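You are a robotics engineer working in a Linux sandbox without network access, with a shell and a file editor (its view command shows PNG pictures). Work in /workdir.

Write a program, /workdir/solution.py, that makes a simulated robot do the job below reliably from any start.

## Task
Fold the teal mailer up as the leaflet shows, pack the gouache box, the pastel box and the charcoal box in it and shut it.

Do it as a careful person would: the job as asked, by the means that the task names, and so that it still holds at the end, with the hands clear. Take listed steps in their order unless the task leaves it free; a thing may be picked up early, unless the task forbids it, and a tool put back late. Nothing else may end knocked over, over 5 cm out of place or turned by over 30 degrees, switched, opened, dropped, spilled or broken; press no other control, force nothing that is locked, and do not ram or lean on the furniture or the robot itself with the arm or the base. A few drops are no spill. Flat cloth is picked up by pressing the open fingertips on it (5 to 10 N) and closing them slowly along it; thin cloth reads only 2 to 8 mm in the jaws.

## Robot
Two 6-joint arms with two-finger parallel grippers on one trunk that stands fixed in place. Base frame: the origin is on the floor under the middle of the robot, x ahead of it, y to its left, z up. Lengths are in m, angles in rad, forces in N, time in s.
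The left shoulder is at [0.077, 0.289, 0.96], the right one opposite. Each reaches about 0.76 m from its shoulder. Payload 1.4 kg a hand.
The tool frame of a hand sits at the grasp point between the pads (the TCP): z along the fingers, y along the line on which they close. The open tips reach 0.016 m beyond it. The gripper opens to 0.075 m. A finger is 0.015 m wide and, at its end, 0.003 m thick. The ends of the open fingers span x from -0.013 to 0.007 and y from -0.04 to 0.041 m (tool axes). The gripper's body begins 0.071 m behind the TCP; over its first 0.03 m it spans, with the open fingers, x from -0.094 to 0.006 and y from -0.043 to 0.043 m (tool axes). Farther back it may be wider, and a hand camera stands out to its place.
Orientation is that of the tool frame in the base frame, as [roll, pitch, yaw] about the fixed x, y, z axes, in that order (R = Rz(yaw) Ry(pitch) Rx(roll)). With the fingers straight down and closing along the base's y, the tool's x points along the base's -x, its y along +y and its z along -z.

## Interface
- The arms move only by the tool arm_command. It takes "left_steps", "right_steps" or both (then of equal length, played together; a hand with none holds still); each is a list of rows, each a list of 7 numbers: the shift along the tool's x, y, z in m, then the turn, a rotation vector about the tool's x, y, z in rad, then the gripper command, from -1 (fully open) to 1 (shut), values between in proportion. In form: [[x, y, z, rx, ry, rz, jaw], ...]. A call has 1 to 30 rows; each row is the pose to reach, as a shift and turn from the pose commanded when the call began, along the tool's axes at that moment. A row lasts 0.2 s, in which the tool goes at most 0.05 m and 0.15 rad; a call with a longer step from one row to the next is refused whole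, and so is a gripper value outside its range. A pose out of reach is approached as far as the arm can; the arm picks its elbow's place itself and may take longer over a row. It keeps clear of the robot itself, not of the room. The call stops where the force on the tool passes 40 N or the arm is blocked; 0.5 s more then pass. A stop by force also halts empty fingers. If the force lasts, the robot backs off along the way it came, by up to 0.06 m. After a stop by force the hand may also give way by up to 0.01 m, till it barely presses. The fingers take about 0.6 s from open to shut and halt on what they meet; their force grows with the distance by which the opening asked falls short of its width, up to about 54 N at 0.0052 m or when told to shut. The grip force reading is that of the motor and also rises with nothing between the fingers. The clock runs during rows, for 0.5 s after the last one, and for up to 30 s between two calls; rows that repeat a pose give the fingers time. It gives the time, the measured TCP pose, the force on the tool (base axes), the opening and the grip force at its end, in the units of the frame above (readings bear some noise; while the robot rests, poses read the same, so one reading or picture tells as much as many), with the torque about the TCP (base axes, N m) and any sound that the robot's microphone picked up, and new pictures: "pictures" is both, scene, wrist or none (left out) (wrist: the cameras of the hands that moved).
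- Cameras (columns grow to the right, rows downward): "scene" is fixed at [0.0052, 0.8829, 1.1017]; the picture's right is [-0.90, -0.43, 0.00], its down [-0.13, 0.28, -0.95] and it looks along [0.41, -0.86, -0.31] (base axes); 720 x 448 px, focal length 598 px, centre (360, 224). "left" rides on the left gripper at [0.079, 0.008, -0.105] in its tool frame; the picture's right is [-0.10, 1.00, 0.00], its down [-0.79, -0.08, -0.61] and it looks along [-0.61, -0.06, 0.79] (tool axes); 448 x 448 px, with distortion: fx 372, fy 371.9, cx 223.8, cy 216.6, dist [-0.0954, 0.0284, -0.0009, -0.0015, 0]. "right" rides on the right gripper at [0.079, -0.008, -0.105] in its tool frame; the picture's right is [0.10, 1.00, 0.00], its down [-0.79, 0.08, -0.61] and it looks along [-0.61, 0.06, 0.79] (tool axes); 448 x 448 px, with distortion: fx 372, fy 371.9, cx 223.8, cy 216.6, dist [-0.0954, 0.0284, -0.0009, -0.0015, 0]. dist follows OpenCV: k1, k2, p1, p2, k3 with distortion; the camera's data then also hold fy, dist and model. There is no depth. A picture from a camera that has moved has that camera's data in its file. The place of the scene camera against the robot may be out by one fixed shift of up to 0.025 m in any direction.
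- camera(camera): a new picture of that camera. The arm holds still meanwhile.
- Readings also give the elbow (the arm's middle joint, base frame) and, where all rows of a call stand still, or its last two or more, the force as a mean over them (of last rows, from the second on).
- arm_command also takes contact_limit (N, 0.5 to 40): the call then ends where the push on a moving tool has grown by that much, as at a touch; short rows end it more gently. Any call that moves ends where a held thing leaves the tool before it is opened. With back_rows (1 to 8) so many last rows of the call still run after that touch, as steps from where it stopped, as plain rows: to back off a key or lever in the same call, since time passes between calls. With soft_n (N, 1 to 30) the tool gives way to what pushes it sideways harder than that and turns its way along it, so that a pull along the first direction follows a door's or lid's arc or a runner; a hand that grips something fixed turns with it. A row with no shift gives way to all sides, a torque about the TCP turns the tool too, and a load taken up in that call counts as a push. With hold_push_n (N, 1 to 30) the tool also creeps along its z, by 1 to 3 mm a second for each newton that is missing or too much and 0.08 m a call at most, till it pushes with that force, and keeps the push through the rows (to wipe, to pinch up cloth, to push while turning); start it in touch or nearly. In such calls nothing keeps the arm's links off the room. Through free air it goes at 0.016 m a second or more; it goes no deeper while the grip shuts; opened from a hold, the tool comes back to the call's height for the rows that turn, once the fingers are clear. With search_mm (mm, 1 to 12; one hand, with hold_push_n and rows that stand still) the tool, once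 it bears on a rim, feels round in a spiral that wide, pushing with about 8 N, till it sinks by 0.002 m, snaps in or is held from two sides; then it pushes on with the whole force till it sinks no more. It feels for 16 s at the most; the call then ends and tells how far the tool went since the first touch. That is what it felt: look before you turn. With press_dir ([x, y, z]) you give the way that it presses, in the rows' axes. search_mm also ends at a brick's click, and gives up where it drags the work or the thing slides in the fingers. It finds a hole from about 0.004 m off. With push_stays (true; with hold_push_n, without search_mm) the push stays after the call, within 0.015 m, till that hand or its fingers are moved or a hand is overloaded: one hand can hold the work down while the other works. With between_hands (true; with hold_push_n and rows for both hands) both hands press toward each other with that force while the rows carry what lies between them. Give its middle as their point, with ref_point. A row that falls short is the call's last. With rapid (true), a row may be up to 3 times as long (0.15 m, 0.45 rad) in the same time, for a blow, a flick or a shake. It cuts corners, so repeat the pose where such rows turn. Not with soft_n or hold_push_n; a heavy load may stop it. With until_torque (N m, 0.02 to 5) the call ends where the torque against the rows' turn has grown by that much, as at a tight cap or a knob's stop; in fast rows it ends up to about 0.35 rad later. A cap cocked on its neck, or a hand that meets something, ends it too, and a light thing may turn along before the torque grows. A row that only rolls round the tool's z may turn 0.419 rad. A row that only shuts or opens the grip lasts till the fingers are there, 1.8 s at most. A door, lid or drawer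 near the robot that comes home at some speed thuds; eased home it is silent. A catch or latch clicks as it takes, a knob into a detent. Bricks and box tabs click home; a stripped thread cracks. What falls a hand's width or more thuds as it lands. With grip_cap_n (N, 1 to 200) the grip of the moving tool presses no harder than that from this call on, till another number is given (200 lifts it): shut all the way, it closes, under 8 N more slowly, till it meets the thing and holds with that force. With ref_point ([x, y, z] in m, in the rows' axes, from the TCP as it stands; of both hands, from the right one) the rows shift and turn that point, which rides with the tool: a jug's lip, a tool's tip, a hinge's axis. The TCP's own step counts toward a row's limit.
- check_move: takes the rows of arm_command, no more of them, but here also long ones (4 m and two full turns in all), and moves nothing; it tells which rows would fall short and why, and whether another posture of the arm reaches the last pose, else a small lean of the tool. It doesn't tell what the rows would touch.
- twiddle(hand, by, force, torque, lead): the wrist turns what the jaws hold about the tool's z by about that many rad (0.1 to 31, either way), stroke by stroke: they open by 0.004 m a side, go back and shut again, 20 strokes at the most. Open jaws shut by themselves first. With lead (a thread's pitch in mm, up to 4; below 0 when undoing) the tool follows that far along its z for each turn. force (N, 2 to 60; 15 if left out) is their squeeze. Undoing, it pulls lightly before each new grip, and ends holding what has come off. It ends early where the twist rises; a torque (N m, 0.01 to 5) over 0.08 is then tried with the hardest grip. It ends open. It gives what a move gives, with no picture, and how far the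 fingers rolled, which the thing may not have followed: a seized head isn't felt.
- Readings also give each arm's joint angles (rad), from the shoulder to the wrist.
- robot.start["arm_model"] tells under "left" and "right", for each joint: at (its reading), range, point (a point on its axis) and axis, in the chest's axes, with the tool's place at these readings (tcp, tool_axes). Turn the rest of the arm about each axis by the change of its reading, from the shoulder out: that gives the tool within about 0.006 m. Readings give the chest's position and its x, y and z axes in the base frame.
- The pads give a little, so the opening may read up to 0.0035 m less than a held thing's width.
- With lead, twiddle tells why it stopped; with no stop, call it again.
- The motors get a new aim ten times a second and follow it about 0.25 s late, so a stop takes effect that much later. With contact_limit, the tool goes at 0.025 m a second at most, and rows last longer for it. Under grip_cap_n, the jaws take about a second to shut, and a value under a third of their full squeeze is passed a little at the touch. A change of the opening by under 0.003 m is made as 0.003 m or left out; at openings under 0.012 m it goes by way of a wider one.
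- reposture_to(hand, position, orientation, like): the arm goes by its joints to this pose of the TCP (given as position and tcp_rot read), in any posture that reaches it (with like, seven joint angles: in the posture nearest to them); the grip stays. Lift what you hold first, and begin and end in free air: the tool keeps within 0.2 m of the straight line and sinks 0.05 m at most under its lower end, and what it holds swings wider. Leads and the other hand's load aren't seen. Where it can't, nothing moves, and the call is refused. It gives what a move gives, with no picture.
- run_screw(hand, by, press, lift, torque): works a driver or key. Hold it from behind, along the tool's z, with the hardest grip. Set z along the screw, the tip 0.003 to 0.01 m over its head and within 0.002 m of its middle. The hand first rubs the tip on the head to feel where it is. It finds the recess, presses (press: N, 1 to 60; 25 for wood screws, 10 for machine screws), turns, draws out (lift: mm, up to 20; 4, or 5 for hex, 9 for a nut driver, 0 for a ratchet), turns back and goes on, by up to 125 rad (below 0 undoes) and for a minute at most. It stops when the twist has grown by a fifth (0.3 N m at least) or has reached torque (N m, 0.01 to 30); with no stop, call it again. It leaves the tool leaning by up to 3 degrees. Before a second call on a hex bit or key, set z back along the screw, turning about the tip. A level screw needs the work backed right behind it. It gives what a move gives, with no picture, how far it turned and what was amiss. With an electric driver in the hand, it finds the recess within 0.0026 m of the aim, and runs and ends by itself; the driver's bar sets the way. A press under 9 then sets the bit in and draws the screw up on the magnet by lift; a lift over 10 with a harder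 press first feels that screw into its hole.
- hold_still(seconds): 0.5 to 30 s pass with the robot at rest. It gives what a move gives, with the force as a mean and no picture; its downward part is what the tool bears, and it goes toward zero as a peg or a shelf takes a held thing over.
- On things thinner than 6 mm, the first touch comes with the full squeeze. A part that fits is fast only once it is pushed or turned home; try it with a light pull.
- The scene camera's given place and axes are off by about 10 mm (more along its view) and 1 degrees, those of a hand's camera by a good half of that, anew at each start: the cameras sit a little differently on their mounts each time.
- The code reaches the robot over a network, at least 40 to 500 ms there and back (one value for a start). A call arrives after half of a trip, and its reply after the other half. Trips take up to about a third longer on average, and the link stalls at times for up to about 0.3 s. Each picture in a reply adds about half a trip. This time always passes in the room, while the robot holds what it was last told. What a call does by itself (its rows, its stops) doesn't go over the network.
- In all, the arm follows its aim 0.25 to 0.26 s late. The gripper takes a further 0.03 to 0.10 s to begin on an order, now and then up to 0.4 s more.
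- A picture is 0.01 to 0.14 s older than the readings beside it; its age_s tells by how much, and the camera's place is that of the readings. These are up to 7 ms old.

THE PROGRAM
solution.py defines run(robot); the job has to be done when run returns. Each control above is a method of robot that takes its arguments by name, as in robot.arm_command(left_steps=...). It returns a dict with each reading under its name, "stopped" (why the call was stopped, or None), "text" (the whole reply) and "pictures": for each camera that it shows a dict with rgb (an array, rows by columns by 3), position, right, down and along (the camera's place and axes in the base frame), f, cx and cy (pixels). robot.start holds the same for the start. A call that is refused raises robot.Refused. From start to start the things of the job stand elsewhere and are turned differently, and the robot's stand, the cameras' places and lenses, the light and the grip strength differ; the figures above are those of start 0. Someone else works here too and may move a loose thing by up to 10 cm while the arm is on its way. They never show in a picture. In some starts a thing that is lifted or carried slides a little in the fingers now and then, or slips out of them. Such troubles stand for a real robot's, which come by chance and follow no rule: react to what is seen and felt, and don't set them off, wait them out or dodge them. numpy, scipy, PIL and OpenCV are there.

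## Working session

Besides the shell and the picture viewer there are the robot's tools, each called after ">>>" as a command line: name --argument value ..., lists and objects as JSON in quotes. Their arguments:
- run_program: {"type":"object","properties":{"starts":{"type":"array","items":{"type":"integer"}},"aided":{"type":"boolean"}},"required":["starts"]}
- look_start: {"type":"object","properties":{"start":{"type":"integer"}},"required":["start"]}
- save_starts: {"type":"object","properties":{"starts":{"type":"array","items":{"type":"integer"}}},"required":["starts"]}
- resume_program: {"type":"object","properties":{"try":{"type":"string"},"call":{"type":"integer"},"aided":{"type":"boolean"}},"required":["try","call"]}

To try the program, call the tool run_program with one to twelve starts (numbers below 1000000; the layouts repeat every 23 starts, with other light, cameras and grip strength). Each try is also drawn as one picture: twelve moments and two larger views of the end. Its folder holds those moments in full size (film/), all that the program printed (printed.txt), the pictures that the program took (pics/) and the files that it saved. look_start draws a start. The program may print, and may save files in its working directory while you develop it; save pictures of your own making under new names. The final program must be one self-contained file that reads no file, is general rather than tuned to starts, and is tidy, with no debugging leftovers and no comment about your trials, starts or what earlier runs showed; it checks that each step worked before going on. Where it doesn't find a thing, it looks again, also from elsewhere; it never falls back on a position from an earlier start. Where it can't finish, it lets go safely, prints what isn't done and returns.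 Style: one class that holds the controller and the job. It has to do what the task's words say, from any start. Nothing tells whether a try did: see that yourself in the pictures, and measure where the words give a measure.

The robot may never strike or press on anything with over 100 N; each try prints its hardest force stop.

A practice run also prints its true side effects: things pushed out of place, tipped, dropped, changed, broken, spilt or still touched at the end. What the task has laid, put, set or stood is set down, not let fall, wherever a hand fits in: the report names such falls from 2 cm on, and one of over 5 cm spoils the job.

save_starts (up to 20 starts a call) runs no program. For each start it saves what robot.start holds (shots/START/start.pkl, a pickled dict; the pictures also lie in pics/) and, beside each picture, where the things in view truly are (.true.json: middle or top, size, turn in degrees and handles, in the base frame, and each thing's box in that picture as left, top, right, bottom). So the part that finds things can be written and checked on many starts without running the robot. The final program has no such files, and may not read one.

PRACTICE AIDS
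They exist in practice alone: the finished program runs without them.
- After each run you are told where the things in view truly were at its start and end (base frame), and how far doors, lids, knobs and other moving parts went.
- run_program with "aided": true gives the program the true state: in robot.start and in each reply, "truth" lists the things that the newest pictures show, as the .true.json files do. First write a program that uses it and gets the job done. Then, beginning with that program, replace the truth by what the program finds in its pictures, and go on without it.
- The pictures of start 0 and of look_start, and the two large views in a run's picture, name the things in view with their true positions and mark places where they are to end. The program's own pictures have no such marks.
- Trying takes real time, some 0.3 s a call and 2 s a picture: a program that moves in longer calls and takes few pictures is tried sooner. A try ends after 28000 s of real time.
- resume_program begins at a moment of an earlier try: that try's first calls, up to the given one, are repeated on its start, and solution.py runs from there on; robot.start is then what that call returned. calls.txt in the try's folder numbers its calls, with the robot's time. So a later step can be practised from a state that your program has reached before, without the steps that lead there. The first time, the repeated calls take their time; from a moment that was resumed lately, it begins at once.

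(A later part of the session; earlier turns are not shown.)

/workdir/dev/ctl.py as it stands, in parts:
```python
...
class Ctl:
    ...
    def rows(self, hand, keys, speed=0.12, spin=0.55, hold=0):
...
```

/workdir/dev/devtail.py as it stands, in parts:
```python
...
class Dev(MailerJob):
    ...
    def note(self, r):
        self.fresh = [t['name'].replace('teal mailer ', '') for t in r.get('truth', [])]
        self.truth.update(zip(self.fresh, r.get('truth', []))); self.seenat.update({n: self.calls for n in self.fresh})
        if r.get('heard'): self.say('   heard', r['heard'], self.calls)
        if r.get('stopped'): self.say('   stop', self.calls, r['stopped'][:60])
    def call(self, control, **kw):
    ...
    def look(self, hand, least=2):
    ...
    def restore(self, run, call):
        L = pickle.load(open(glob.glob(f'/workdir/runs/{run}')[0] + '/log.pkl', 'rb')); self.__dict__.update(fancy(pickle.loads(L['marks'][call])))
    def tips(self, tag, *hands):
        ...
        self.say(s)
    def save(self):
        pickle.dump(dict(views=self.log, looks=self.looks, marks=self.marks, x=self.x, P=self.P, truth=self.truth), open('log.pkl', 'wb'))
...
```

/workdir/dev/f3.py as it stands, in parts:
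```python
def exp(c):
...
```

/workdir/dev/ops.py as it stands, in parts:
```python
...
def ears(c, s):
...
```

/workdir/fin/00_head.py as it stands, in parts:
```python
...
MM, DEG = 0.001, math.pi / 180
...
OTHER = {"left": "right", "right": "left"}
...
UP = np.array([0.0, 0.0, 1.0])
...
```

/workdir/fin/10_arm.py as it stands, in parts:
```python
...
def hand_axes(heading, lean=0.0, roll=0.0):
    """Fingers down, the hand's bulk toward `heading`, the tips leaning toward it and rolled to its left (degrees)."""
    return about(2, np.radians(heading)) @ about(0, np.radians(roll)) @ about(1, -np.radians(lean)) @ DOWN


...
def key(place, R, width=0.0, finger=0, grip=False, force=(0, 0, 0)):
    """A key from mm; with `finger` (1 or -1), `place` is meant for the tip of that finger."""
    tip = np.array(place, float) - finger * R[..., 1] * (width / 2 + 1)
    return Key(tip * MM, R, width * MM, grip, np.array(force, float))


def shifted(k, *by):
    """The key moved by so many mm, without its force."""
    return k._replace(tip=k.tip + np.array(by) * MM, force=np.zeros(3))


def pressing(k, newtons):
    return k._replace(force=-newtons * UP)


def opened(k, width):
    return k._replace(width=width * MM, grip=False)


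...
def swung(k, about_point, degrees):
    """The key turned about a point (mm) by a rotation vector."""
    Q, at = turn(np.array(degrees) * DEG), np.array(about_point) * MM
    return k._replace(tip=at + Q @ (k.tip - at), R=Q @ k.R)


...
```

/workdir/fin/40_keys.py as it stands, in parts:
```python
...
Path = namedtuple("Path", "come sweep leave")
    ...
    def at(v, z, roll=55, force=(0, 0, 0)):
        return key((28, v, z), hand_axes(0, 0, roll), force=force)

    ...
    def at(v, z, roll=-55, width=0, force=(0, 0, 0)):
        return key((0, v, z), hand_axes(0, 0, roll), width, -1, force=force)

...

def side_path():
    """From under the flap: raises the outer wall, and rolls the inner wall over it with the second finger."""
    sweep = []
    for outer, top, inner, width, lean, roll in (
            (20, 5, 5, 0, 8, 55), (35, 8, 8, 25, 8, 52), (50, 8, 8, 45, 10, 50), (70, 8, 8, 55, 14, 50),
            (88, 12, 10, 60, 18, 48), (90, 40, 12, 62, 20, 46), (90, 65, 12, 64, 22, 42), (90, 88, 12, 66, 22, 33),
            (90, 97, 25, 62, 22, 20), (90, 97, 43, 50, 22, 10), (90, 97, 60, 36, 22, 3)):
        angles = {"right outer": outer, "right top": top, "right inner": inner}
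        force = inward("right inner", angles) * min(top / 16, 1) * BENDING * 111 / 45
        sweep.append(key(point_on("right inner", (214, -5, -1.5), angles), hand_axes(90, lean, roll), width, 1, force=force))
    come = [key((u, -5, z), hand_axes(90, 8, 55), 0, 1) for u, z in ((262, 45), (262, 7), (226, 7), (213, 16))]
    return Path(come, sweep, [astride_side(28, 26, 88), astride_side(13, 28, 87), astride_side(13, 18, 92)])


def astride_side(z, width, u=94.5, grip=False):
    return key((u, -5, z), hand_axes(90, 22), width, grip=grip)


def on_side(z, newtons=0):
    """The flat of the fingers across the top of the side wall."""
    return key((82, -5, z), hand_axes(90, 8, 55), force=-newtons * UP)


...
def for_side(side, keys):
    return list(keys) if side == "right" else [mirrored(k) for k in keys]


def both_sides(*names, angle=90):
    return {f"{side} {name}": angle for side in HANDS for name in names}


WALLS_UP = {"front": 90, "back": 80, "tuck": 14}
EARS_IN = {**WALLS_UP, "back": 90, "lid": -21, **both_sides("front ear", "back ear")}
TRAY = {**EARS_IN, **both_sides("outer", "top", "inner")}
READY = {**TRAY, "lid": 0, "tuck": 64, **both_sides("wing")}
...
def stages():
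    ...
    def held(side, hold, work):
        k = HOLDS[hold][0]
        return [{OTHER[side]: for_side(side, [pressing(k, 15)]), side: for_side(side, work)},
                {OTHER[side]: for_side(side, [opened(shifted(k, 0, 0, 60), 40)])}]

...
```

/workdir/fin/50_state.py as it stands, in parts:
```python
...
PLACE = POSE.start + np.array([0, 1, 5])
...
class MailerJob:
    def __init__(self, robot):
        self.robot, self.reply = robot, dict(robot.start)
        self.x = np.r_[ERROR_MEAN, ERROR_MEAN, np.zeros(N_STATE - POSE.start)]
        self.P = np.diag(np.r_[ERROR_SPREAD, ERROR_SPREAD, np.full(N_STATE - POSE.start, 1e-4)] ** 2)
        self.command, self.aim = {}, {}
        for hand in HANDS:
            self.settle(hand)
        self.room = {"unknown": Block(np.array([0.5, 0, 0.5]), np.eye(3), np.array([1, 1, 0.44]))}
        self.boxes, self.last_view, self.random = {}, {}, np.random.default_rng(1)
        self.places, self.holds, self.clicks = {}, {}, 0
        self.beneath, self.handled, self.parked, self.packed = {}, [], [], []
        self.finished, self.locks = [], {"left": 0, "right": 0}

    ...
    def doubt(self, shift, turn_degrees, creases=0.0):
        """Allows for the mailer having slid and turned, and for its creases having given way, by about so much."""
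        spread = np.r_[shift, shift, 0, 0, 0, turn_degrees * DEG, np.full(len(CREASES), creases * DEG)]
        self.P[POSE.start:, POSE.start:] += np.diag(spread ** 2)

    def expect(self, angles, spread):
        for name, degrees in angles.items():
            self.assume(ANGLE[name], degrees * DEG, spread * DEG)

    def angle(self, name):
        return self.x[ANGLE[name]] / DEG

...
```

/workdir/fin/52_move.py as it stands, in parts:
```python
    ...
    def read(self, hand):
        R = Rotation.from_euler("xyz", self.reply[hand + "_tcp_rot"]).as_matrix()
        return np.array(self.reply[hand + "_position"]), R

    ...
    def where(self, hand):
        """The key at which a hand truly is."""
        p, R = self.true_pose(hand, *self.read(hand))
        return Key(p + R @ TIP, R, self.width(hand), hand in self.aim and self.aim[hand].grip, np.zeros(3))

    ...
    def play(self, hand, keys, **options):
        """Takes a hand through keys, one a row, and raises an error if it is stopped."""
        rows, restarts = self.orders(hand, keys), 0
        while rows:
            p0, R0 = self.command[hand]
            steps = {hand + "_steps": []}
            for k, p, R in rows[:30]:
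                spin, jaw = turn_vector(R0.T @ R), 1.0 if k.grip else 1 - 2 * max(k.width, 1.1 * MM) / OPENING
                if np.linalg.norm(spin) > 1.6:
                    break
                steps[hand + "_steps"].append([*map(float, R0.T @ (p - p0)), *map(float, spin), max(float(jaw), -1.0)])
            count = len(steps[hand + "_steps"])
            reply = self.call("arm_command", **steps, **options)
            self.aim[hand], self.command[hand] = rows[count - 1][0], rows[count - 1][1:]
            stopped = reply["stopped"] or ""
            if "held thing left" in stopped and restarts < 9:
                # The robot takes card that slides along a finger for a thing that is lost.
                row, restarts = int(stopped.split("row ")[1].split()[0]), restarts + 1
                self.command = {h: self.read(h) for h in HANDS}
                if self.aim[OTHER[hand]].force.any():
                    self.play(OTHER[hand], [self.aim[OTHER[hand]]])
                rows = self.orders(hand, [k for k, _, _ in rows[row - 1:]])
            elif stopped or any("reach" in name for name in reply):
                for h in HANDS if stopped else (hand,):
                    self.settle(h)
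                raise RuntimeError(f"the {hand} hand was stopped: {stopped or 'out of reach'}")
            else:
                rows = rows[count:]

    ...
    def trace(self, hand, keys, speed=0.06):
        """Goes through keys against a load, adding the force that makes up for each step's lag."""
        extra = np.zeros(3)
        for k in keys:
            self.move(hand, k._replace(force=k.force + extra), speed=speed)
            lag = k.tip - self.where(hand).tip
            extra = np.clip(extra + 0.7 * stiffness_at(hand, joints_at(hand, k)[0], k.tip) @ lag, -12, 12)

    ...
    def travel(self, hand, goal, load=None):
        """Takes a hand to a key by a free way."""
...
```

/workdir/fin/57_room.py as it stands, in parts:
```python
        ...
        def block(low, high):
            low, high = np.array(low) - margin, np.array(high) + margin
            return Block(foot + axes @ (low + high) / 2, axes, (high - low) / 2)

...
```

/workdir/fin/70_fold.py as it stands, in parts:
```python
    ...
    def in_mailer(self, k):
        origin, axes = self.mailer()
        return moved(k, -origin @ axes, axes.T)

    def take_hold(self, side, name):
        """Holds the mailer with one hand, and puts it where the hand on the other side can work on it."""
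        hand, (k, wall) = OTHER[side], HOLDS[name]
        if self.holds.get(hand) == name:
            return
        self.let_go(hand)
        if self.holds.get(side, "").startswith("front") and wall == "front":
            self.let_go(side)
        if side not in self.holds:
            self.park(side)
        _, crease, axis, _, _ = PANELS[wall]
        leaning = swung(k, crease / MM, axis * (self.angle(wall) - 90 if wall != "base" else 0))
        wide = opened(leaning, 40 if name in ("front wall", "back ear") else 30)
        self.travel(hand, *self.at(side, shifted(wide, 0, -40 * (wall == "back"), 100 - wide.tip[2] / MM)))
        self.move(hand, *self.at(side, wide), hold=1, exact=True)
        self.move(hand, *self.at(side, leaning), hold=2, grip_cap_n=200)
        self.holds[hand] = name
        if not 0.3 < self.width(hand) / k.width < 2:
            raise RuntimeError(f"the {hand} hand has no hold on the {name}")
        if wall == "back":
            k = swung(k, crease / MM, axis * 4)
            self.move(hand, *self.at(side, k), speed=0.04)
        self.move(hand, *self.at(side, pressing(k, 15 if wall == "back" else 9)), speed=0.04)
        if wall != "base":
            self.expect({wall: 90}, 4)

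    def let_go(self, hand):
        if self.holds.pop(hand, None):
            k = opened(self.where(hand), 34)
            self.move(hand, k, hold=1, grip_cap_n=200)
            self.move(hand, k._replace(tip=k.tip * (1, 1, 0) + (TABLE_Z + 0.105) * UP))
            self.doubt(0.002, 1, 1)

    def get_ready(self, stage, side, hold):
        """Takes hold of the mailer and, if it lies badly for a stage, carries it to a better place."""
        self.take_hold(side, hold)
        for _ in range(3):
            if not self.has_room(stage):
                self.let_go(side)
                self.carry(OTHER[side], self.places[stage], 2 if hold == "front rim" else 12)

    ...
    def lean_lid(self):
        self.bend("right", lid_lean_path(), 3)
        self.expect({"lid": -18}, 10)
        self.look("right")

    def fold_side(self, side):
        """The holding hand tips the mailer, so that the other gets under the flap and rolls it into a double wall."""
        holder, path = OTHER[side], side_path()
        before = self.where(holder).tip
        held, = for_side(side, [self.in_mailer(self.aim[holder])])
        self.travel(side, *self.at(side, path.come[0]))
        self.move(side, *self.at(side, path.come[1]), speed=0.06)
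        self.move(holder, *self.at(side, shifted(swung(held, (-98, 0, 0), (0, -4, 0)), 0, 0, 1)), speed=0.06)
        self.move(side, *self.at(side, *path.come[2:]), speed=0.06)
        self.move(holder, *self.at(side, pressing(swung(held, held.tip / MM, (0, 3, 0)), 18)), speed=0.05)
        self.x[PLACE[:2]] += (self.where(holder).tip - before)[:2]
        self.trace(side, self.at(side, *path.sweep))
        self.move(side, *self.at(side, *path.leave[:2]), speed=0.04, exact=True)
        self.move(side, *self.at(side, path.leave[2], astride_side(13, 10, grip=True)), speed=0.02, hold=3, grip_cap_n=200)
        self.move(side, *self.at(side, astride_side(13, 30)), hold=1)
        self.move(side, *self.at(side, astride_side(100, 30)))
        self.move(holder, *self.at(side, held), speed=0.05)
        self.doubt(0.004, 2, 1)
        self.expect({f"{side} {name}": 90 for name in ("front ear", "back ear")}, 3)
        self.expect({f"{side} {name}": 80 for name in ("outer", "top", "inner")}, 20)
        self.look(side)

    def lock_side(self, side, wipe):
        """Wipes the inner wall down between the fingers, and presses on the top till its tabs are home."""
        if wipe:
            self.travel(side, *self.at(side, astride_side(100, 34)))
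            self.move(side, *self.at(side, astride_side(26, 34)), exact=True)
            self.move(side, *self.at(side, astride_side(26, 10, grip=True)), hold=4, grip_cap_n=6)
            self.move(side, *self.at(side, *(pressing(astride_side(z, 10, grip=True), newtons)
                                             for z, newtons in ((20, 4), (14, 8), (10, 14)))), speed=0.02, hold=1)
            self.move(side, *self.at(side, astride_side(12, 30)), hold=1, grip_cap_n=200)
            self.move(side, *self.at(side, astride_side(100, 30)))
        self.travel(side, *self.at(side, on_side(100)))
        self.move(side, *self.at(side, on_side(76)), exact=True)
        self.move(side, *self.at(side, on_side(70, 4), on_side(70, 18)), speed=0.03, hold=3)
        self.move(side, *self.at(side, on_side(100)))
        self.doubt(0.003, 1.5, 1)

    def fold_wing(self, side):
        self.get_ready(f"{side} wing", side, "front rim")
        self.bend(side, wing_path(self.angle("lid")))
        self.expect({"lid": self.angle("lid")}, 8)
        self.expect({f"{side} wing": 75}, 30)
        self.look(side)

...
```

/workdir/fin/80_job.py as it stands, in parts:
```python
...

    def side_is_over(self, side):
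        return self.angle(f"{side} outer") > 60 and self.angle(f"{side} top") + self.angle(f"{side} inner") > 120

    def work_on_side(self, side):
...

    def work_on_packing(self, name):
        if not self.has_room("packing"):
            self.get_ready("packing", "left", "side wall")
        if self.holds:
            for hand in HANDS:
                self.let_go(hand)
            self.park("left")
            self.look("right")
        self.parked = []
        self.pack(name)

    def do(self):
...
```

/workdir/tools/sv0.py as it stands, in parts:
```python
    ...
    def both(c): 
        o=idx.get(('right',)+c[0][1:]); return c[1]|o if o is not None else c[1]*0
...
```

```bash
cd /workdir
python3 - <<'E'
import re
def sub(f,a,b,n=1):
    s=open(f).read(); assert s.count(a)>=1,(f,a); open(f,'w').write(s.replace(a,b) if n==0 else s.replace(a,b,n))
sub('fin/10_arm.py','''def opened(k, width):''','''def bearing_down(k, newtons):
    """The key pressing down, and a little along its fingers, which spares the wrist."""
    return k._replace(force=newtons * (0.35 * k.R[:, 2] * (1, 1, 0) - UP))


def opened(k, width):''')
sub('fin/70_fold.py','pressing(k, 15 if wall == "back" else 9)','bearing_down(k, 15 if wall == "back" else 9)')
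sub('fin/70_fold.py','pressing(swung(held, held.tip / MM, (0, 3, 0)), 18)','bearing_down(swung(held, held.tip / MM, (0, 3, 0)), 18)')
sub('fin/40_keys.py','[pressing(k, 15)]','[bearing_down(k, 15)]')
sub('fin/52_move.py','''            if "held thing left" in stopped and restarts < 9:
                # The robot takes card that slides along a finger for a thing that is lost.
''','''            too_hard = "blocked" in stopped and np.linalg.norm(self.aim[hand].force) > 9
            if (too_hard or "held thing left" in stopped) and restarts < 9:
                # The robot takes card that slides along a finger for a thing that is lost, and a hard push for a block.
''')
sub('fin/52_move.py','''[k for k, _, _ in rows[row - 1:]])''','''[k._replace(force=k.force * (0.8 if too_hard else 1)) for k, _, _ in rows[row - 1:]])''')
sub('dev/devtail.py',"r['stopped'][:60]","r['stopped'][11:].split(';')[0][:90]")
E
cat > tools/sub.py <<'E'
def sub(f,a,b,n=1):
    s=open(f).read(); assert s.count(a)>=1,(f,a); open(f,'w').write(s.replace(a,b) if n==0 else s.replace(a,b,n))
E
cat > go <<'E'
#!/bin/bash
# ./go RUN CALL [trust] : build a solution that resumes the job from a mark
printf "def exp(c):\n    c.restore('$1', $2); c.TRUST = ${3:-True}; c.do()\n" > /workdir/dev/fr.py; /workdir/mk2 dev/fr.py
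E
chmod +x go; ./go 057_start1 331
```

```text
(no output)
```

>>> resume_program --try "057_start1" --call 331 --aided true

```text
start 1: the program ran to its end; ended at 903 s after 170 calls; force stops 0; side effects: gift box left back ear is still touched; picture: runs/061_start1/film.png
truly, at the start (base frame, m): teal mailer middle [0.419, 0.068, 0.741], turned -85.0 degrees; gouache box middle [0.509, -0.245, 0.748], turned -118.0 degrees; teal mailer inside top [0.423, 0.069, 0.743], turned -85.0 degrees; pastel box middle [0.284, -0.202, 0.748], turned 100.0 degrees; charcoal box middle [0.386, -0.265, 0.748], turned -82.0 degrees; teal mailer front wall middle [0.328, 0.06, 0.741], turned to 0.0 degrees (shut 90.0, open 0.0); teal mailer right inner wall middle [0.439, -0.136, 0.741], turned to 0.0 degrees (shut 90.0, open 0.0); teal mailer right front ear middle [0.34, -0.061, 0.741], turned to -0.0 degrees (shut 90.0, open 0.0); teal mailer right wall top middle [0.435, -0.1, 0.741], turned to 0.0 degrees (shut 90.0, open 0.0); teal mailer left front ear middle [0.317, 0.18, 0.741], turned to -0.0 degrees (shut 90.0, open 0.0); teal mailer right outer wall middle [0.432, -0.063, 0.741], turned to -0.0 degrees (shut 90.0, open 0.0); teal mailer left outer wall middle [0.407, 0.2, 0.741], turned to -0.0 degrees (shut 90.0, open 0.0); teal mailer right back ear middle [0.522, -0.044, 0.741], turned to 0.0 degrees (shut 90.0, open 0.0); teal mailer left wall top middle [0.404, 0.236, 0.741], turned to 0.0 degrees (shut 90.0, open 0.0); teal mailer back wall middle [0.512, 0.077, 0.741], turned to -0.0 degrees (shut 90.0, open 0.0); leaflet middle [0.694, -0.328, 0.873], turned -90.0 degrees
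truly, at the end (base frame, m): teal mailer middle [0.468, 0.089, 0.741], turned -105.0 degrees; pastel box middle [0.439, -0.385, 0.748], turned -133.0 degrees; charcoal box middle [0.529, -0.402, 0.748], turned 78.0 degrees; teal mailer left back ear middle [0.522, 0.171, 0.773], turned to 92.2 degrees (shut 90.0, open 0.0); teal mailer left front ear middle [0.46, 0.19, 0.775], turned to 89.2 degrees (shut 90.0, open 0.0); teal mailer left outer wall middle [0.502, 0.216, 0.742], turned to 0.6 degrees (shut 90.0, open 0.0); teal mailer left wall top middle [0.512, 0.252, 0.742], turned to 0.1 degrees (shut 90.0, open 0.0); teal mailer left lid wing middle [0.565, 0.179, 0.864], turned to 0.1 degrees (shut 90.0, open 0.0); teal mailer back wall middle [0.523, 0.074, 0.775], turned to 92.3 degrees (shut 90.0, open 0.0); teal mailer left inner wall middle [0.521, 0.287, 0.743], turned to -0.0 degrees (shut 90.0, open 0.0); teal mailer front wall middle [0.409, 0.105, 0.775], turned to 87.4 degrees (shut 90.0, open 0.0); teal mailer lid middle [0.536, 0.07, 0.864], turned to -16.9 degrees (shut 90.0, open 0.0); teal mailer right front ear middle [0.409, 0.004, 0.775], turned to 85.7 degrees (shut 90.0, open 0.0); teal mailer right inner wall middle [0.438, -0.02, 0.809], turned to 63.1 degrees (shut 90.0, open 0.0); teal mailer right wall top middle [0.43, -0.05, 0.794], turned to 49.2 degrees (shut 90.0, open 0.0); teal mailer right back ear middle [0.473, -0.011, 0.773], turned to 88.9 degrees (shut 90.0, open 0.0)
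truly, parts that move: teal mailer front wall turns from 90 (shut) to 0 (open) degrees: 0 at the start, 0 to 90.9 on the way, 87.4 at the end; teal mailer right inner wall turns from 90 (shut) to 0 (open) degrees: 0 at the start, 0 to 110.4 on the way, 63.1 at the end; teal mailer right front ear turns from 90 (shut) to 0 (open) degrees: -0 at the start, -0 to 133.6 on the way, 85.7 at the end; teal mailer right wall top turns from 90 (shut) to 0 (open) degrees: 0 at the start, 0 to 98.1 on the way, 49.2 at the end; teal mailer left front ear turns from 90 (shut) to 0 (open) degrees: -0 at the start, -0 to 89.5 on the way, 89.2 at the end; teal mailer right outer wall turns from 90 (shut) to 0 (open) degrees: -0 at the start, -0 to 90.4 on the way, 46.6 at the end; teal mailer left outer wall turns from 90 (shut) to 0 (open) degrees: -0 at the start, -0 to 2.3 on the way, 0.6 at the end; teal mailer right back ear turns from 90 (shut) to 0 (open) degrees: 0 at the start, 0 to 94.3 on the way, 88.9 at the end
```

```bash
cd /workdir && cat runs/061_start1/log.txt | cut -c1-200
```

```text
#331
  take_hold left front wall
  take_hold right back ear
  lean_lid 
   look 0 r2 @466,74,-105 err -1,-1,-0 B=92 L=-17 lbe=90(84)
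#351
  fold_side right
   look 1 r2 @469,86,-105 err -1,0,-0 F=86 ro=90 rt=70(83) ri=108(82) rfe=90 rbe=90
  lock_side right True
   look 2 r2 @471,84,-104 err -0,-1,0 ro=50?(90) rt=49(70) ri=64(108) rfe=85(89)
#396
  fold_side right
   look 3 r2 @470,85,-104 err -1,-0,0 ro=47(80) rt=50(80) ri=63(80) rfe=85(90)
#423
  fold_side right
   look 4 r2 @469,87,-104 err -1,-1,0 rt=49(63) ri=63(52) rfe=85(90)
#449
  fold_side right
   look 5 r2 @465,86,-105 err 0,-1,-0 rt=49(62) ri=64(53) rfe=85(90)
#475
  fold_side right
   look 6 r2 @459,86,-105 err -2,1,-0 ro=47(85) rt=49(80) ri=63(80) rfe=86(90)
Traceback (most recent call last):
  File "solution.py", line 2284, in run
    try: exp(c)
         ~~~^^^
  File "solution.py", line 2289, in exp
    c.restore('057_start1', 331); c.TRUST = True; c.do()
                                                  ~~~~^^
  File "solution.py", line 2168, in do
    self.until(f"{side} side wall", lambda: self.locks[side] >= 2, lambda: self.work_on_side(side), 6)
    ~~~~~~~~~~^^^^^^^^^^^^^^^^^^^^^^^^^^^^^^^^^^^^^^^^^^^^^^^^^^^^^^^^^^^^^^^^^^^^^^^^^^^^^^^^^^^^^^^^
  File "solution.py", line 2257, in until
    return super().until(what, done, marked, tries)
           ~~~~~~~~~~~~~^^^^^^^^^^^^^^^^^^^^^^^^^^^
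  File "solution.py", line 2099, in until
    raise RuntimeError(f"{what}: it does not come right")
RuntimeError: right side wall: it does not come right

END F=87 B=92 L=-17 T=13 lo=1 lt=0 li=-0 lfe=89 lbe=92 lw=0 ro=47 rt=49 ri=63 rfe=86 rbe=89 rw=-2
calls 501 robot time 901.8 real 235 done: ['left ears']
```

```bash
cd /workdir && python3 - <<'E'
exec(open('tools/sub.py').read())
sub('dev/devtail.py','''    def save(self):''','''    VERBOSE = False
    def move(self, hand, *keys, **kw):
        self.depth = getattr(self, 'depth', 0) + 1
        try: super().move(hand, *keys, **kw)
        finally: self.depth -= 1
        if self.VERBOSE and not self.depth: self.tips('', hand)
    def save(self):''')
E
cat > dev/f3.py <<'E'
def exp(c):
    c.restore('061_start1', 351); c.TRUST = True; c.VERBOSE = True
    c.work_on_side('right')
E
./mk2 dev/f3.py; cat runs/044_start1/log.txt | cut -c1-150 | head -20;  cat runs/047_start1/log.txt | cut -c1-150 | head -30
```

```text
low #277 r:L67,-2,11 R101,-2,11 A89,23,1 w32.0 g0 F3,-5,3 | 0,1,1 y0 t0 row=89 rwt=89 
      [88.9, 89.3, 84.7] []
w22 #279 r:L77,-3,13 R100,-3,13 A89,22,1 w20.7 g0 F2,-2,0 | 0,1,2 y0 t0 rwt=78 
      [89.2, 78.1, 84.7] []
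w17 #281 r:L79,-3,13 R100,-3,13 A89,22,0 w18.2 g8 F-2,1,-1 | 0,1,1 y0 t0 rwt=76 
      [89.3, 75.8, 84.7] []
(left)
", line 609, in move
    r = self.play({hand: self.rows(hand, keys, speed, spin, hold)}, **options)
  File "solution.py", line 590, in play
    return self.play({h: paths[h][k - n + row - 1:] if h in paths else [aims[h]] for h in HANDS}, pictures=pictures, loose=loose - 1, **options)
           ~~~~~~~~~^^^^^^^^^^^^^^^^^^^^^^^^^^^^^^^^^^^^^^^^^^^^^^^^^^^^^^^^^^^^^^^^^^^^^^^^^^^^^^^^^^^^^^^^^^^^^^^^^^^^^^^^^^^^^^^^^^^^^^^^^^^^
  File "solution.py", line 583, in play
    r = self.call('arm_command', **steps, **options, pictures=pictures if k == count else 'none')
  File "solution.py", line 541, in call
    r = getattr(self.robot, name)(**kw)
           ~~~~~~~~~~~~^^
in #327 l:L-111,-6,26 R-79,-6,26 A90,22,-0 w29.9 g0 F0,1,0 | 0,0,1 y0 t0 
grip #328 l:L-102,-6,26 R-86,-6,26 A90,22,-0 w14.0 g0 F-4,-4,1 | 0,0,1 y0 t0 
wipe4 #329 l:L-100,-5,26 R-89,-5,26 A90,22,-0 w9.2 g9 F-0,-2,7 | 0,0,2 y0 t0 lwt=72 
   heard click, click 330
wipe8 #330 l:L-100,-6,16 R-89,-6,16 A90,22,0 w9.4 g5 F2,0,8 | 0,0,1 y0 t0 fw=89 liw=98 lwt=82 
wipe14 #331 l:L-102,-13,2 R-90,-13,2 A90,20,0 w9.4 g5 F2,2,8 | -1,-4,1 y0 t0 
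end #334 | 0,0,1 y0 t0 
{'front wall': 89.3, 'right inner wall': 86.2, 'right front ear': 89.5, 'right wall top': 93.1, 'left front ear': 89.6, 'right outer wall': 89.6, 'lef
```

>>> resume_program --try "061_start1" --call 351 --aided true

```text
start 1: the program ran to its end; ended at 710 s after 47 calls; force stops 0; side effects: gift box left back ear is still touched; picture: runs/062_start1/film.png
truly, at the start (base frame, m): teal mailer middle [0.419, 0.068, 0.741], turned -85.0 degrees; gouache box middle [0.509, -0.245, 0.748], turned -118.0 degrees; teal mailer inside top [0.423, 0.069, 0.743], turned -85.0 degrees; pastel box middle [0.284, -0.202, 0.748], turned 100.0 degrees; charcoal box middle [0.386, -0.265, 0.748], turned -82.0 degrees; teal mailer front wall middle [0.328, 0.06, 0.741], turned to 0.0 degrees (shut 90.0, open 0.0); teal mailer right inner wall middle [0.439, -0.136, 0.741], turned to 0.0 degrees (shut 90.0, open 0.0); teal mailer right front ear middle [0.34, -0.061, 0.741], turned to -0.0 degrees (shut 90.0, open 0.0); teal mailer right wall top middle [0.435, -0.1, 0.741], turned to 0.0 degrees (shut 90.0, open 0.0); teal mailer left front ear middle [0.317, 0.18, 0.741], turned to -0.0 degrees (shut 90.0, open 0.0); teal mailer right outer wall middle [0.432, -0.063, 0.741], turned to -0.0 degrees (shut 90.0, open 0.0); teal mailer left outer wall middle [0.407, 0.2, 0.741], turned to -0.0 degrees (shut 90.0, open 0.0); teal mailer right back ear middle [0.522, -0.044, 0.741], turned to 0.0 degrees (shut 90.0, open 0.0); teal mailer left wall top middle [0.404, 0.236, 0.741], turned to 0.0 degrees (shut 90.0, open 0.0); teal mailer back wall middle [0.512, 0.077, 0.741], turned to -0.0 degrees (shut 90.0, open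 0.0); leaflet middle [0.694, -0.328, 0.873], turned -90.0 degrees
truly, at the end (base frame, m): teal mailer middle [0.478, 0.086, 0.742], turned -104.0 degrees; teal mailer inside top [0.482, 0.085, 0.743], turned -104.0 degrees; pastel box middle [0.439, -0.385, 0.748], turned -133.0 degrees; charcoal box middle [0.529, -0.402, 0.748], turned 78.0 degrees; teal mailer left back ear middle [0.531, 0.17, 0.773], turned to 90.9 degrees (shut 90.0, open 0.0); teal mailer left front ear middle [0.467, 0.187, 0.775], turned to 89.3 degrees (shut 90.0, open 0.0); teal mailer left outer wall middle [0.51, 0.214, 0.742], turned to 0.5 degrees (shut 90.0, open 0.0); teal mailer left wall top middle [0.518, 0.25, 0.742], turned to 0.1 degrees (shut 90.0, open 0.0); teal mailer left lid wing middle [0.575, 0.177, 0.864], turned to 0.1 degrees (shut 90.0, open 0.0); teal mailer back wall middle [0.534, 0.072, 0.775], turned to 91.4 degrees (shut 90.0, open 0.0); teal mailer left inner wall middle [0.527, 0.285, 0.742], turned to -0.1 degrees (shut 90.0, open 0.0); teal mailer front wall middle [0.418, 0.101, 0.775], turned to 86.1 degrees (shut 90.0, open 0.0); teal mailer lid middle [0.548, 0.069, 0.864], turned to -16.5 degrees (shut 90.0, open 0.0); teal mailer right inner wall middle [0.452, -0.02, 0.812], turned to 60.1 degrees (shut 90.0, open 0.0); teal mailer right lid wing middle [0.521, -0.04, 0.864], turned to 0.1 degrees (shut 90.0, open 0.0); teal mailer right wall top middle [0.444, -0.051, 0.796], turned to 48.3 degrees (shut 90.0, open 0.0)
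truly, parts that move: teal mailer front wall turns from 90 (shut) to 0 (open) degrees: 0 at the start, 0 to 90.9 on the way, 86.1 at the end; teal mailer right inner wall turns from 90 (shut) to 0 (open) degrees: 0 at the start, 0 to 111.7 on the way, 60.1 at the end; teal mailer right front ear turns from 90 (shut) to 0 (open) degrees: -0 at the start, -0 to 90 on the way, 85.7 at the end; teal mailer right wall top turns from 90 (shut) to 0 (open) degrees: 0 at the start, 0 to 90.1 on the way, 48.3 at the end; teal mailer left front ear turns from 90 (shut) to 0 (open) degrees: -0 at the start, -0 to 89.5 on the way, 89.3 at the end; teal mailer right outer wall turns from 90 (shut) to 0 (open) degrees: -0 at the start, -0 to 90.4 on the way, 50.1 at the end; teal mailer left outer wall turns from 90 (shut) to 0 (open) degrees: -0 at the start, -0 to 2.4 on the way, 0.5 at the end; teal mailer right back ear turns from 90 (shut) to 0 (open) degrees: 0 at the start, 0 to 90 on the way, 87.9 at the end
```

```bash
cd /workdir && cat runs/062_start1/log.txt | cut -c1-200
```

```text
  fold_side right
       #354 r:262,-6,7 lag 1,1,-1 w0.0 | 0,0,0 t0 F=88
       #356 l:-98,25,34 lag 0,-2,-0 w2.1 | -0,2,0 t2 lo=2
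       #358 r:222,-3,8 lag -8,-2,7 w0.0 | -10,3,1 t2
       #360 l:-100,21,28 lag 5,2,5 w2.3 | -10,2,1 t0 rt=5 ri=4
       #362 r:210,-4,41 lag -4,-1,4 w0.0 | -3,2,1 t0 lbe=92 ro=4 rt=22 ri=15
       #364 r:195,-6,61 lag -0,1,3 w25.3 | -3,2,1 t0 ro=15 rt=36
       #366 r:179,-7,77 lag 1,2,0 w44.4 | -3,2,0 t0 ro=31 rbe=86
       #368 r:144,-4,97 lag 3,-1,-6 w55.2 | -3,2,0 t0 ro=55 rt=33 ri=11
       #370 r:106,-4,99 lag 3,-1,-6 w61.2 | -3,2,0 t0 ro=76 rfe=88 rbe=89
       #372 r:84,-4,82 lag 2,-1,-3 w61.2 | -3,2,0 t0 ro=90
       #374 r:74,-4,67 lag 3,-1,-5 w64.4 | -3,2,0 t0 rt=52 ri=14 rfe=90
       #376 r:79,-5,44 lag -1,-0,1 w64.4 | -3,2,0 t0 ro=85 rt=90
       #378 r:80,-3,44 lag 4,-2,-7 w61.4 | -3,2,0 t0 rt=88 ri=25
       #380 r:80,1,37 lag 9,-6,-4 w50.4 | -3,2,0 t0 rt=79 ri=50
       #382 r:86,-2,30 lag 5,-3,-1 w35.9 | -3,2,0 t0 ro=88 rt=81 ri=71
       #384 r:83,-0,25 lag 4,-5,-12 w29.2 | -3,2,0 t0 rt=83 ri=76
       #386 r:92,-0,24 lag 3,-5,-11 w8.5 | -2,2,0 t0 rt=68 ri=112
       #388 r:89,-1,22 lag 5,-4,-9 w29.7 | -2,2,0 t0 ri=95
       #390 r:94,-7,98 lag 0,2,2 w29.7 | -2,2,0 t0 ro=50 rt=48 ri=60 rfe=86
       #392 l:-95,23,29 lag 0,-0,3 w2.1 | -2,2,0 t0
   look 0 r2 @469,83,-104 err -2,0,-0 rt=48(52) ri=60(54) rfe=86(90)
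END F=86 B=91 L=-16 T=13 lo=0 lt=0 li=-0 lfe=89 lbe=91 lw=0 ro=50 rt=48 ri=60 rfe=86 rbe=88 rw=0
calls 398 robot time 709.1 real 55 done: ['left ears']
```

```bash
cd /workdir && python3 - <<'E'
exec(open('tools/sub.py').read())
sub('fin/40_keys.py','''def side_path():
    """From under the flap: raises the outer wall, and rolls the inner wall over it with the second finger."""
''','''def side_path(curled=False):
    """Raises the outer wall, and rolls the inner wall over it with the second finger; ends low astride both."""
''')
sub('fin/40_keys.py','''    come = [key((u, -5, z), hand_axes(90, 8, 55), 0, 1) for u, z in ((262, 45), (262, 7), (226, 7), (213, 16))]
    return Path(come, sweep, [astride_side(28, 26, 88), astride_side(13, 28, 87), astride_side(13, 18, 92)])
''','''    sweep += [astride_side(22, 35, 84), astride_side(13, 37, 83)]
    if curled:
        return Path([shifted(sweep[6], u, 0, z) for u, z in ((65, 45), (45, 15), (10, 8))], sweep[7:], [])
    return Path([key((u, -5, z), hand_axes(90, 8, 55), 0, 1) for u, z in ((262, 45), (262, 7), (226, 7), (213, 16))], sweep, [])
''')
s=open('fin/70_fold.py').read()
a=s.index('    def fold_side('); b=s.index('    def fold_wing(')
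s=s[:a]+'''    def fold_side(self, side):
        """The holding hand tips the mailer, so that the other gets under the flap and rolls it into a double wall."""
        curled = sum(self.angle(f"{side} {name}") for name in SIDE_WALL) > 100
        holder, path = OTHER[side], side_path(curled)
        before = self.where(holder).tip
        held, = for_side(side, [self.in_mailer(self.aim[holder])])
        self.travel(side, *self.at(side, path.come[0]))
        self.move(side, *self.at(side, path.come[1]), speed=0.06)
        if not curled:
            self.move(holder, *self.at(side, shifted(swung(held, (-98, 0, 0), (0, -6, 0)), 0, 0, 1)), speed=0.06)
        self.move(side, *self.at(side, *path.come[2:]), speed=0.06)
        self.move(holder, *self.at(side, bearing_down(swung(held, held.tip / MM, (0, 3, 0)), 18)), speed=0.05)
        self.x[PLACE[:2]] += (self.where(holder).tip - before)[:2]
        self.trace(side, self.at(side, *path.sweep))
        self.wipe_down(side)
        self.move(holder, *self.at(side, held), speed=0.05)
        self.doubt(0.004, 2, 1)
        self.expect({f"{side} {name}": 90 for name in ("front ear", "back ear")}, 3)
        self.expect({f"{side} {name}": 88 if self.locked[side] else 65 for name in SIDE_WALL}, 6 if self.locked[side] else 22)
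        self.look(side)

    def wipe_down(self, side):
        """Squeezes the double wall, and strokes the inner wall down with a light grip till its tabs click."""
        clicks = self.clicks
        for cap in (6, 9, 6):
            self.move(side, *self.at(side, astride_side(15, 18, 92), astride_side(15, 10, grip=True)),
                      speed=0.02, hold=3, grip_cap_n=200)
            strokes = [pressing(astride_side(z, 10, grip=True), newtons) for z, newtons in ((13, 4), (9, 10), (6, 16))]
            self.move(side, *self.at(side, *strokes), speed=0.02, hold=2, grip_cap_n=cap)
            self.move(side, *self.at(side, astride_side(8, 16, 93)), hold=1, grip_cap_n=200)
            if self.clicks > clicks:
                self.locked[side] = True
                break
        self.move(side, *self.at(side, astride_side(20, 30), astride_side(100, 30)))

    def press_side(self, side):
        """Presses on the top of the double wall till its tabs are fully home."""
        clicks = self.clicks
        self.travel(side, *self.at(side, on_side(100)))
        self.move(side, *self.at(side, on_side(76)), exact=True)
        self.move(side, *self.at(side, on_side(70, 4), on_side(70, 18)), speed=0.03, hold=3)
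        self.move(side, *self.at(side, on_side(100)))
        self.locked[side] |= self.clicks > clicks
        self.doubt(0.003, 1.5, 1)
        self.expect({f"{side} {name}": 90 if self.locked[side] else 75 for name in SIDE_WALL}, 3 if self.locked[side] else 20)
        self.look(side)

'''+s[b:]
open('fin/70_fold.py','w').write(s)
sub('fin/40_keys.py','WALLS_UP =','SIDE_WALL = ("outer", "top", "inner")\nWALLS_UP =')
sub('fin/40_keys.py','both_sides("outer", "top", "inner")','both_sides(*SIDE_WALL)')
sub('fin/50_state.py','self.finished, self.locks = [], {"left": 0, "right": 0}','self.finished, self.locked = [], {"left": False, "right": False}')
s=open('fin/80_job.py').read()
a=s.index('    def side_is_over('); b=s.index('    def work_on_packing(')
s=s[:a]+'''    def side_stands(self, side):
        return self.angle(f"{side} outer") > 78 and self.angle(f"{side} top") + self.angle(f"{side} inner") > 160

    def work_on_side(self, side):
        if side == "left":
            self.get_ready("left side", "left", "side wall")
        elif self.holds.get("left") != "back ear":
            self.get_ready("right side", "left", "front wall")
            self.take_hold("right", "back ear")
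        self.let_go(side)
        if self.angle("lid") > -10 and side == "right":
            return self.lean_lid()
        if not self.side_stands(side):
            self.fold_side(side)
        if self.side_stands(side):
            self.press_side(side)

'''+s[b:]
s=s.replace('lambda: self.locks[side] >= 2,','lambda: self.locked[side] and self.side_stands(side),')
open('fin/80_job.py','w').write(s)
sub('dev/devtail.py','lock_side','wipe_down press_side')
E
cat > dev/f3.py <<'E'
def exp(c):
    c.restore('061_start1', 351); c.TRUST = True; c.VERBOSE = True
    c.work_on_side('right'); c.VERBOSE = False; c.do()
E
./mk2 dev/f3.py
```

```text
(no output)
```

>>> resume_program --try "061_start1" --call 351 --aided true

```text
start 1: the program ran to its end; ended at 715 s after 51 calls; force stops 1, the hardest at 40 N; side effects: gift box is still touched; gift box left back ear is still touched; gift box right side is still touched; gift box right inner is still touched; picture: runs/063_start1/film.png
truly, at the start (base frame, m): teal mailer middle [0.419, 0.068, 0.741], turned -85.0 degrees; gouache box middle [0.509, -0.245, 0.748], turned -118.0 degrees; teal mailer inside top [0.423, 0.069, 0.743], turned -85.0 degrees; pastel box middle [0.284, -0.202, 0.748], turned 100.0 degrees; charcoal box middle [0.386, -0.265, 0.748], turned -82.0 degrees; teal mailer front wall middle [0.328, 0.06, 0.741], turned to 0.0 degrees (shut 90.0, open 0.0); teal mailer right inner wall middle [0.439, -0.136, 0.741], turned to 0.0 degrees (shut 90.0, open 0.0); teal mailer right front ear middle [0.34, -0.061, 0.741], turned to -0.0 degrees (shut 90.0, open 0.0); teal mailer right wall top middle [0.435, -0.1, 0.741], turned to 0.0 degrees (shut 90.0, open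 0.0); teal mailer left front ear middle [0.317, 0.18, 0.741], turned to -0.0 degrees (shut 90.0, open 0.0); teal mailer right outer wall middle [0.432, -0.063, 0.741], turned to -0.0 degrees (shut 90.0, open 0.0); teal mailer left outer wall middle [0.407, 0.2, 0.741], turned to -0.0 degrees (shut 90.0, open 0.0); teal mailer right back ear middle [0.522, -0.044, 0.741], turned to 0.0 degrees (shut 90.0, open 0.0); teal mailer left wall top middle [0.404, 0.236, 0.741], turned to 0.0 degrees (shut 90.0, open 0.0); teal mailer back wall middle [0.512, 0.077, 0.741], turned to -0.0 degrees (shut 90.0, open 0.0); leaflet middle [0.694, -0.328, 0.873], turned -90.0 degrees
truly, at the end (base frame, m): teal mailer middle [0.48, 0.083, 0.743], turned -105.0 degrees; teal mailer right outer wall middle [0.454, -0.012, 0.777], turned to 89.7 degrees (shut 90.0, open 0.0); teal mailer right inner wall middle [0.456, -0.005, 0.778], turned to 100.7 degrees (shut 90.0, open 0.0); teal mailer left back ear middle [0.534, 0.165, 0.776], turned to 93.5 degrees (shut 90.0, open 0.0); teal mailer right front ear middle [0.421, 0.0, 0.776], turned to 89.5 degrees (shut 90.0, open 0.0); teal mailer right wall top middle [0.454, -0.008, 0.81], turned to 79.6 degrees (shut 90.0, open 0.0); teal mailer left front ear middle [0.47, 0.184, 0.776], turned to 89.3 degrees (shut 90.0, open 0.0); teal mailer left outer wall middle [0.514, 0.211, 0.744], turned to 0.3 degrees (shut 90.0, open 0.0); teal mailer left wall top middle [0.523, 0.247, 0.744], turned to 0.2 degrees (shut 90.0, open 0.0); teal mailer left lid wing middle [0.577, 0.173, 0.867], turned to 0.1 degrees (shut 90.0, open 0.0); teal mailer back wall middle [0.536, 0.068, 0.778], turned to 91.1 degrees (shut 90.0, open 0.0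); teal mailer front wall middle [0.42, 0.099, 0.775], turned to 86.8 degrees (shut 90.0, open 0.0); teal mailer left inner wall middle [0.532, 0.282, 0.744], turned to 0.0 degrees (shut 90.0, open 0.0); teal mailer lid middle [0.548, 0.065, 0.867], turned to -16.6 degrees (shut 90.0, open 0.0); teal mailer right lid wing middle [0.52, -0.043, 0.867], turned to 0.1 degrees (shut 90.0, open 0.0); teal mailer tuck flap middle [0.563, 0.061, 0.952], turned to 12.8 degrees (shut 90.0, open 0.0)
truly, parts that move: teal mailer front wall turns from 90 (shut) to 0 (open) degrees: 0 at the start, 0 to 88 on the way, 86.8 at the end; teal mailer right inner wall turns from 90 (shut) to 0 (open) degrees: 0 at the start, 0 to 111 on the way, 100.7 at the end; teal mailer right front ear turns from 90 (shut) to 0 (open) degrees: -0 at the start, -0 to 90 on the way, 89.5 at the end; teal mailer right wall top turns from 90 (shut) to 0 (open) degrees: 0 at the start, 0 to 98.7 on the way, 79.6 at the end; teal mailer left front ear turns from 90 (shut) to 0 (open) degrees: -0 at the start, -0 to 89.5 on the way, 89.3 at the end; teal mailer right outer wall turns from 90 (shut) to 0 (open) degrees: -0 at the start, -0 to 90.4 on the way, 89.7 at the end; teal mailer left outer wall turns from 90 (shut) to 0 (open) degrees: -0 at the start, -0 to 3.9 on the way, 0.3 at the end; teal mailer right back ear turns from 90 (shut) to 0 (open) degrees: 0 at the start, 0 to 90 on the way, 89.6 at the end
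```

```bash
cd /workdir && cat runs/063_start1/log.txt | cut -c1-200
```

```text
  fold_side right
       #354 r:262,-7,8 lag 1,2,-2 w0.0 | 0,0,0 t0 F=88
       #356 l:-99,25,34 lag 1,-2,-0 w2.1 | -0,2,0 t4 lo=4
       #358 r:216,-7,12 lag -3,2,4 w0.0 | -8,1,0 t4
       #360 l:-98,21,28 lag 3,2,4 w2.3 | -8,1,0 t0 lo=1 lbe=92 ro=4 rt=6 ri=6
       #362 r:209,-8,40 lag -3,3,5 w0.0 | -3,1,0 t0 ro=8 rt=16 ri=14
       #364 r:196,-8,62 lag -1,3,3 w25.3 | -3,1,0 t0 ro=22 rt=25
       #366 r:177,-6,82 lag 3,1,-4 w44.4 | -3,1,0 t0 ro=45 rt=18 ri=9 rbe=87
       #368 r:145,-2,94 lag 2,-3,-3 w55.2 | -3,1,0 t0 ro=64
       #370 r:107,-3,97 lag 2,-2,-5 w61.2 | -3,1,0 t0 ro=84 rfe=89
       #372 r:87,-6,79 lag -2,1,-1 w61.2 | -2,1,0 t0 ro=90 rt=29 ri=14 rbe=90
       #374 r:76,-6,62 lag 1,1,-1 w64.2 | -2,1,0 t0 rt=57
       #376 r:77,-5,47 lag 2,0,-1 w64.4 | -2,1,0 t0 rt=83
       #378 r:79,-2,41 lag 6,-3,-4 w61.4 | -2,1,0 t0 rt=98
       #380 r:79,1,40 lag 9,-6,-7 w49.9 | -2,1,0 t0 ri=24
       #382 r:85,1,34 lag 7,-6,-5 w36.1 | -2,1,0 t0 ri=46
       #384 r:79,-1,26 lag 5,-4,-4 w33.4 | -2,1,0 t0 ri=52
       #386 r:78,-5,12 lag 5,-0,1 w37.5 | -2,1,0 t0 ri=56
  wipe_down right
       #388 r:91,-4,13 lag 3,-1,2 w8.5 | -3,1,0 t0 rt=69 ri=111
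       #390 r:94,-8,-1 lag 0,3,7 w9.2 | -2,1,0 t0 rt=73 ri=107
       #392 r:94,-6,6 lag -1,1,2 w16.3 | -2,1,0 t0
       #394 r:93,-5,10 lag 1,0,5 w8.5 | -2,1,0 t0
       #396 r:95,-8,5 lag -0,3,1 w9.2 | -1,2,0 t0 rt=75 ri=105
       #398 r:94,-7,6 lag -1,2,2 w16.1 | -1,2,0 t0 ri=103
       #400 r:93,-6,12 lag 1,1,3 w8.5 | -1,2,0 t0
   stop 402 row 7 (right hand): the force on the tool passed its limit at 40 N (the readings are from 
                                                                ~~~~~^^^^^^^^^^^^^^^^
  File "solution.py", line 2012, in wipe_down
    self.move(side, *self.at(side, *strokes), speed=0.02, hold=2, grip_cap_n=cap)
    ~~~~~~~~~^^^^^^^^^^^^^^^^^^^^^^^^^^^^^^^^^^^^^^^^^^^^^^^^^^^^^^^^^^^^^^^^^^^^
  File "solution.py", line 2283, in move
    try: super().move(hand, *keys, **kw)
         ~~~~~~~~~~~~^^^^^^^^^^^^^^^^^^^
  File "solution.py", line 1042, in move
    self.play(hand, rows + rows[-1:] * hold, **options)
    ~~~~~~~~~^^^^^^^^^^^^^^^^^^^^^^^^^^^^^^^^^^^^^^^^^^
  File "solution.py", line 1025, in play
    raise RuntimeError(f"the {hand} hand was stopped: {stopped or 'out of reach'}")
RuntimeError: the right hand was stopped: stopped in row 7 (right hand): the force on the tool passed its limit at 40 N (the readings are from after the stop); the commanded pose is now the measured o

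END F=87 B=91 L=-17 T=13 lo=0 lt=0 li=0 lfe=89 lbe=94 lw=0 ro=90 rt=80 ri=101 rfe=90 rbe=90 rw=0
calls 402 robot time 715.2 real 60 done: ['left ears']
```

```bash
cd /workdir && cat runs/046_start1/log.txt | cut -c1-170 | head -30; ls runs | tail -22 | tr '\n' ' '; grep -n "def exp" -A16 runs/046_start1/solution.py | cut -c1-220; grep -h "squeeze\|ready\|heard" runs/045_start1/log.txt
```

```text
   heard click, click 311
top4 #311 r:85,-6,67 A83,4,55 w0.0 g43 F0,-5,7 | 1,-0,1 y1 t0 fw=87 riw=97 rlw=-2 rwt=82 
top10 #312 r:85,-6,65 A83,4,54 w0.0 g44 F0,1,10 | 1,-0,1 y1 t0 
top18 #313 r:85,-7,61 A83,4,53 w0.0 g44 F0,1,17 | 1,-0,1 y1 t0 riw=87 rwt=94 
off #314 r:82,-5,97 A83,4,55 w0.0 g44 F-1,7,-2 | 3,-5,1 y2 t0 rlw=-1 
top4 #319 l:-85,-6,69 A97,5,-54 w0.0 g39 F0,-2,6 | 0,0,1 y0 t0 
top10 #320 l:-85,-6,67 A97,5,-54 w0.0 g39 F-1,-2,10 | 0,0,1 y0 t0 llw=-2 
top18 #321 l:-87,-6,65 A97,5,-53 w0.0 g39 F1,-1,19 | 0,0,1 y0 t0 
off #322 l:-83,-6,98 A97,4,-55 w0.0 g39 F-1,5,-4 | -2,-3,1 y-1 t0 
end #323 | 0,0,1 y0 t0 
{'front wall': 87.9, 'right inner wall': 86.2, 'right front ear': 89.5, 'right wall top': 93.1, 'left front ear': 89.6, 'right outer wall': 89.6, 'left outer wall': 89.9,
054_start1 055_start0 055_start5 056_start0 056_start1 056_start10 056_start11 056_start15 056_start16 056_start17 056_start18 056_start19 056_start21 056_start5 056_start9 057_start1 058_start1 059_start1 060_start1 061_start1 062_start1 063_start1 408:    def expected_edges(self, view, x, shot):
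409-        """The cut edges in sight: their pixels, normals, and how the pixels move along them with the state."""
410-        origin, axes = self.mailer(x)
411-        eye, eye_axes = self.camera(view, x, shot)
412-        frames = {name: (axes @ R, origin + axes @ t) for name, (R, t) in panel_frames(self.angles(x)).items()}
413-        points, along, outward = (np.empty_like(EDGE_POINTS) for _ in range(3))
414-        facing = np.empty(len(points))
415-        for name, (R, t) in frames.items():
416-            own = EDGE_OWNERS == name
417-            middle = EDGE_POINTS[own] @ R.T + t
418-            facing[own] = unit(eye - middle) @ R[:, 2]
419-            points[own] = middle + np.outer(np.sign(facing[own]), R[:, 2]) * CARD / 2
420-            outward[own] = EDGE_NORMALS[own] @ R.T
421-            along[own] = np.cross(R[:, 2], outward[own])
422-        px, seen = view.pixels((points - eye) @ eye_axes)
423-        seen &= np.abs(facing) > 0.2
424-        for name, (R, t) in frames.items():
--
893:def exp(c):
894-    c.resume('045', 306); c.blocks = BL
895-    c.S = {'front': 90, 'back': 90, 'lid': -21, 'tuck': 14, **{f'{a} {b}': 90 for a in HANDS for b in ('front ear', 'back ear', 'outer', 'top', 'inner')}}
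896-    c.sync(); press_top(c, 1); c.park('right'); c.sync(); press_top(c, -1); c.park('left'); c.sync(); c.tips('end')
897-    c.say({n: t['now'] for n, t in c.truth.items() if 'now' in t})
898-
899-class _U(pickle.Unpickler):
900-    def find_class(self, m, n): return globals()[n] if n in ('Belief','View') else super().find_class(m, n)
901-def run(robot):
902-    c = Ctl(robot)
903-    try: exp(c)
904-    except Exception: c.say(traceback.format_exc()[-900:]); print('EXC')
905-    c.save()
ready #273 r:L71,-1,15 R100,-1,14 A89,23,1 w27.1 g3 F5,-6,7 | 0,1,1 y0 t0 
squeeze #274 r:L88,-1,17 R98,-1,17 A90,23,0 w8.5 g57 F-2,2,2 | 0,1,1 y0 t0 row=90 rwt=69 
ready #298 l:L-101,-0,14 R-71,-0,15 A90,24,-1 w27.6 g1 F3,3,1 | 0,0,1 y0 t0 liw=64 
squeeze #299 l:L-100,-0,16 R-89,0,16 A90,23,-0 w8.5 g57 F-0,2,1 | 0,0,1 y0 t0 lfe=90 liw=110 low=90 lwt=70 
```

```bash
cd /workdir && python3 - <<'E'
exec(open('tools/sub.py').read())
s=open('fin/70_fold.py').read()
a=s.index('    def wipe_down('); b=s.index('    def press_side(')
s=s[:a]+'''    def wipe_down(self, side):
        """Squeezes the double wall, and strokes the inner wall down with a light grip, so that its tabs find their slots."""
        clicks = self.clicks
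        for z, squeeze in ((15, 200), (25, 7)):
            self.move(side, *self.at(side, astride_side(z, 16, 93)), speed=0.03, grip_cap_n=200)
            self.move(side, *self.at(side, astride_side(z, 10, grip=True)), hold=5, grip_cap_n=squeeze)
            strokes = [pressing(astride_side(z, 10, grip=True), newtons) for z, newtons in ((z - 2, 4), (10, 7), (7, 9))]
            self.move(side, *self.at(side, *strokes), speed=0.008, hold=2, grip_cap_n=6)
            self.move(side, *self.at(side, astride_side(10, 16, 93)), hold=1, grip_cap_n=200)
            self.locked[side] |= self.clicks > clicks
            if self.locked[side]:
                break
        self.move(side, *self.at(side, astride_side(20, 30), astride_side(100, 30)))

'''+s[b:]
s=s.replace('88 if self.locked[side] else 65 for name in SIDE_WALL}, 6 if self.locked[side] else 22)','88 if self.locked[side] else 75 for name in SIDE_WALL}, 6 if self.locked[side] else 22)')
open('fin/70_fold.py','w').write(s)
E
./mk2 dev/f3.py
```

```text
(no output)
```

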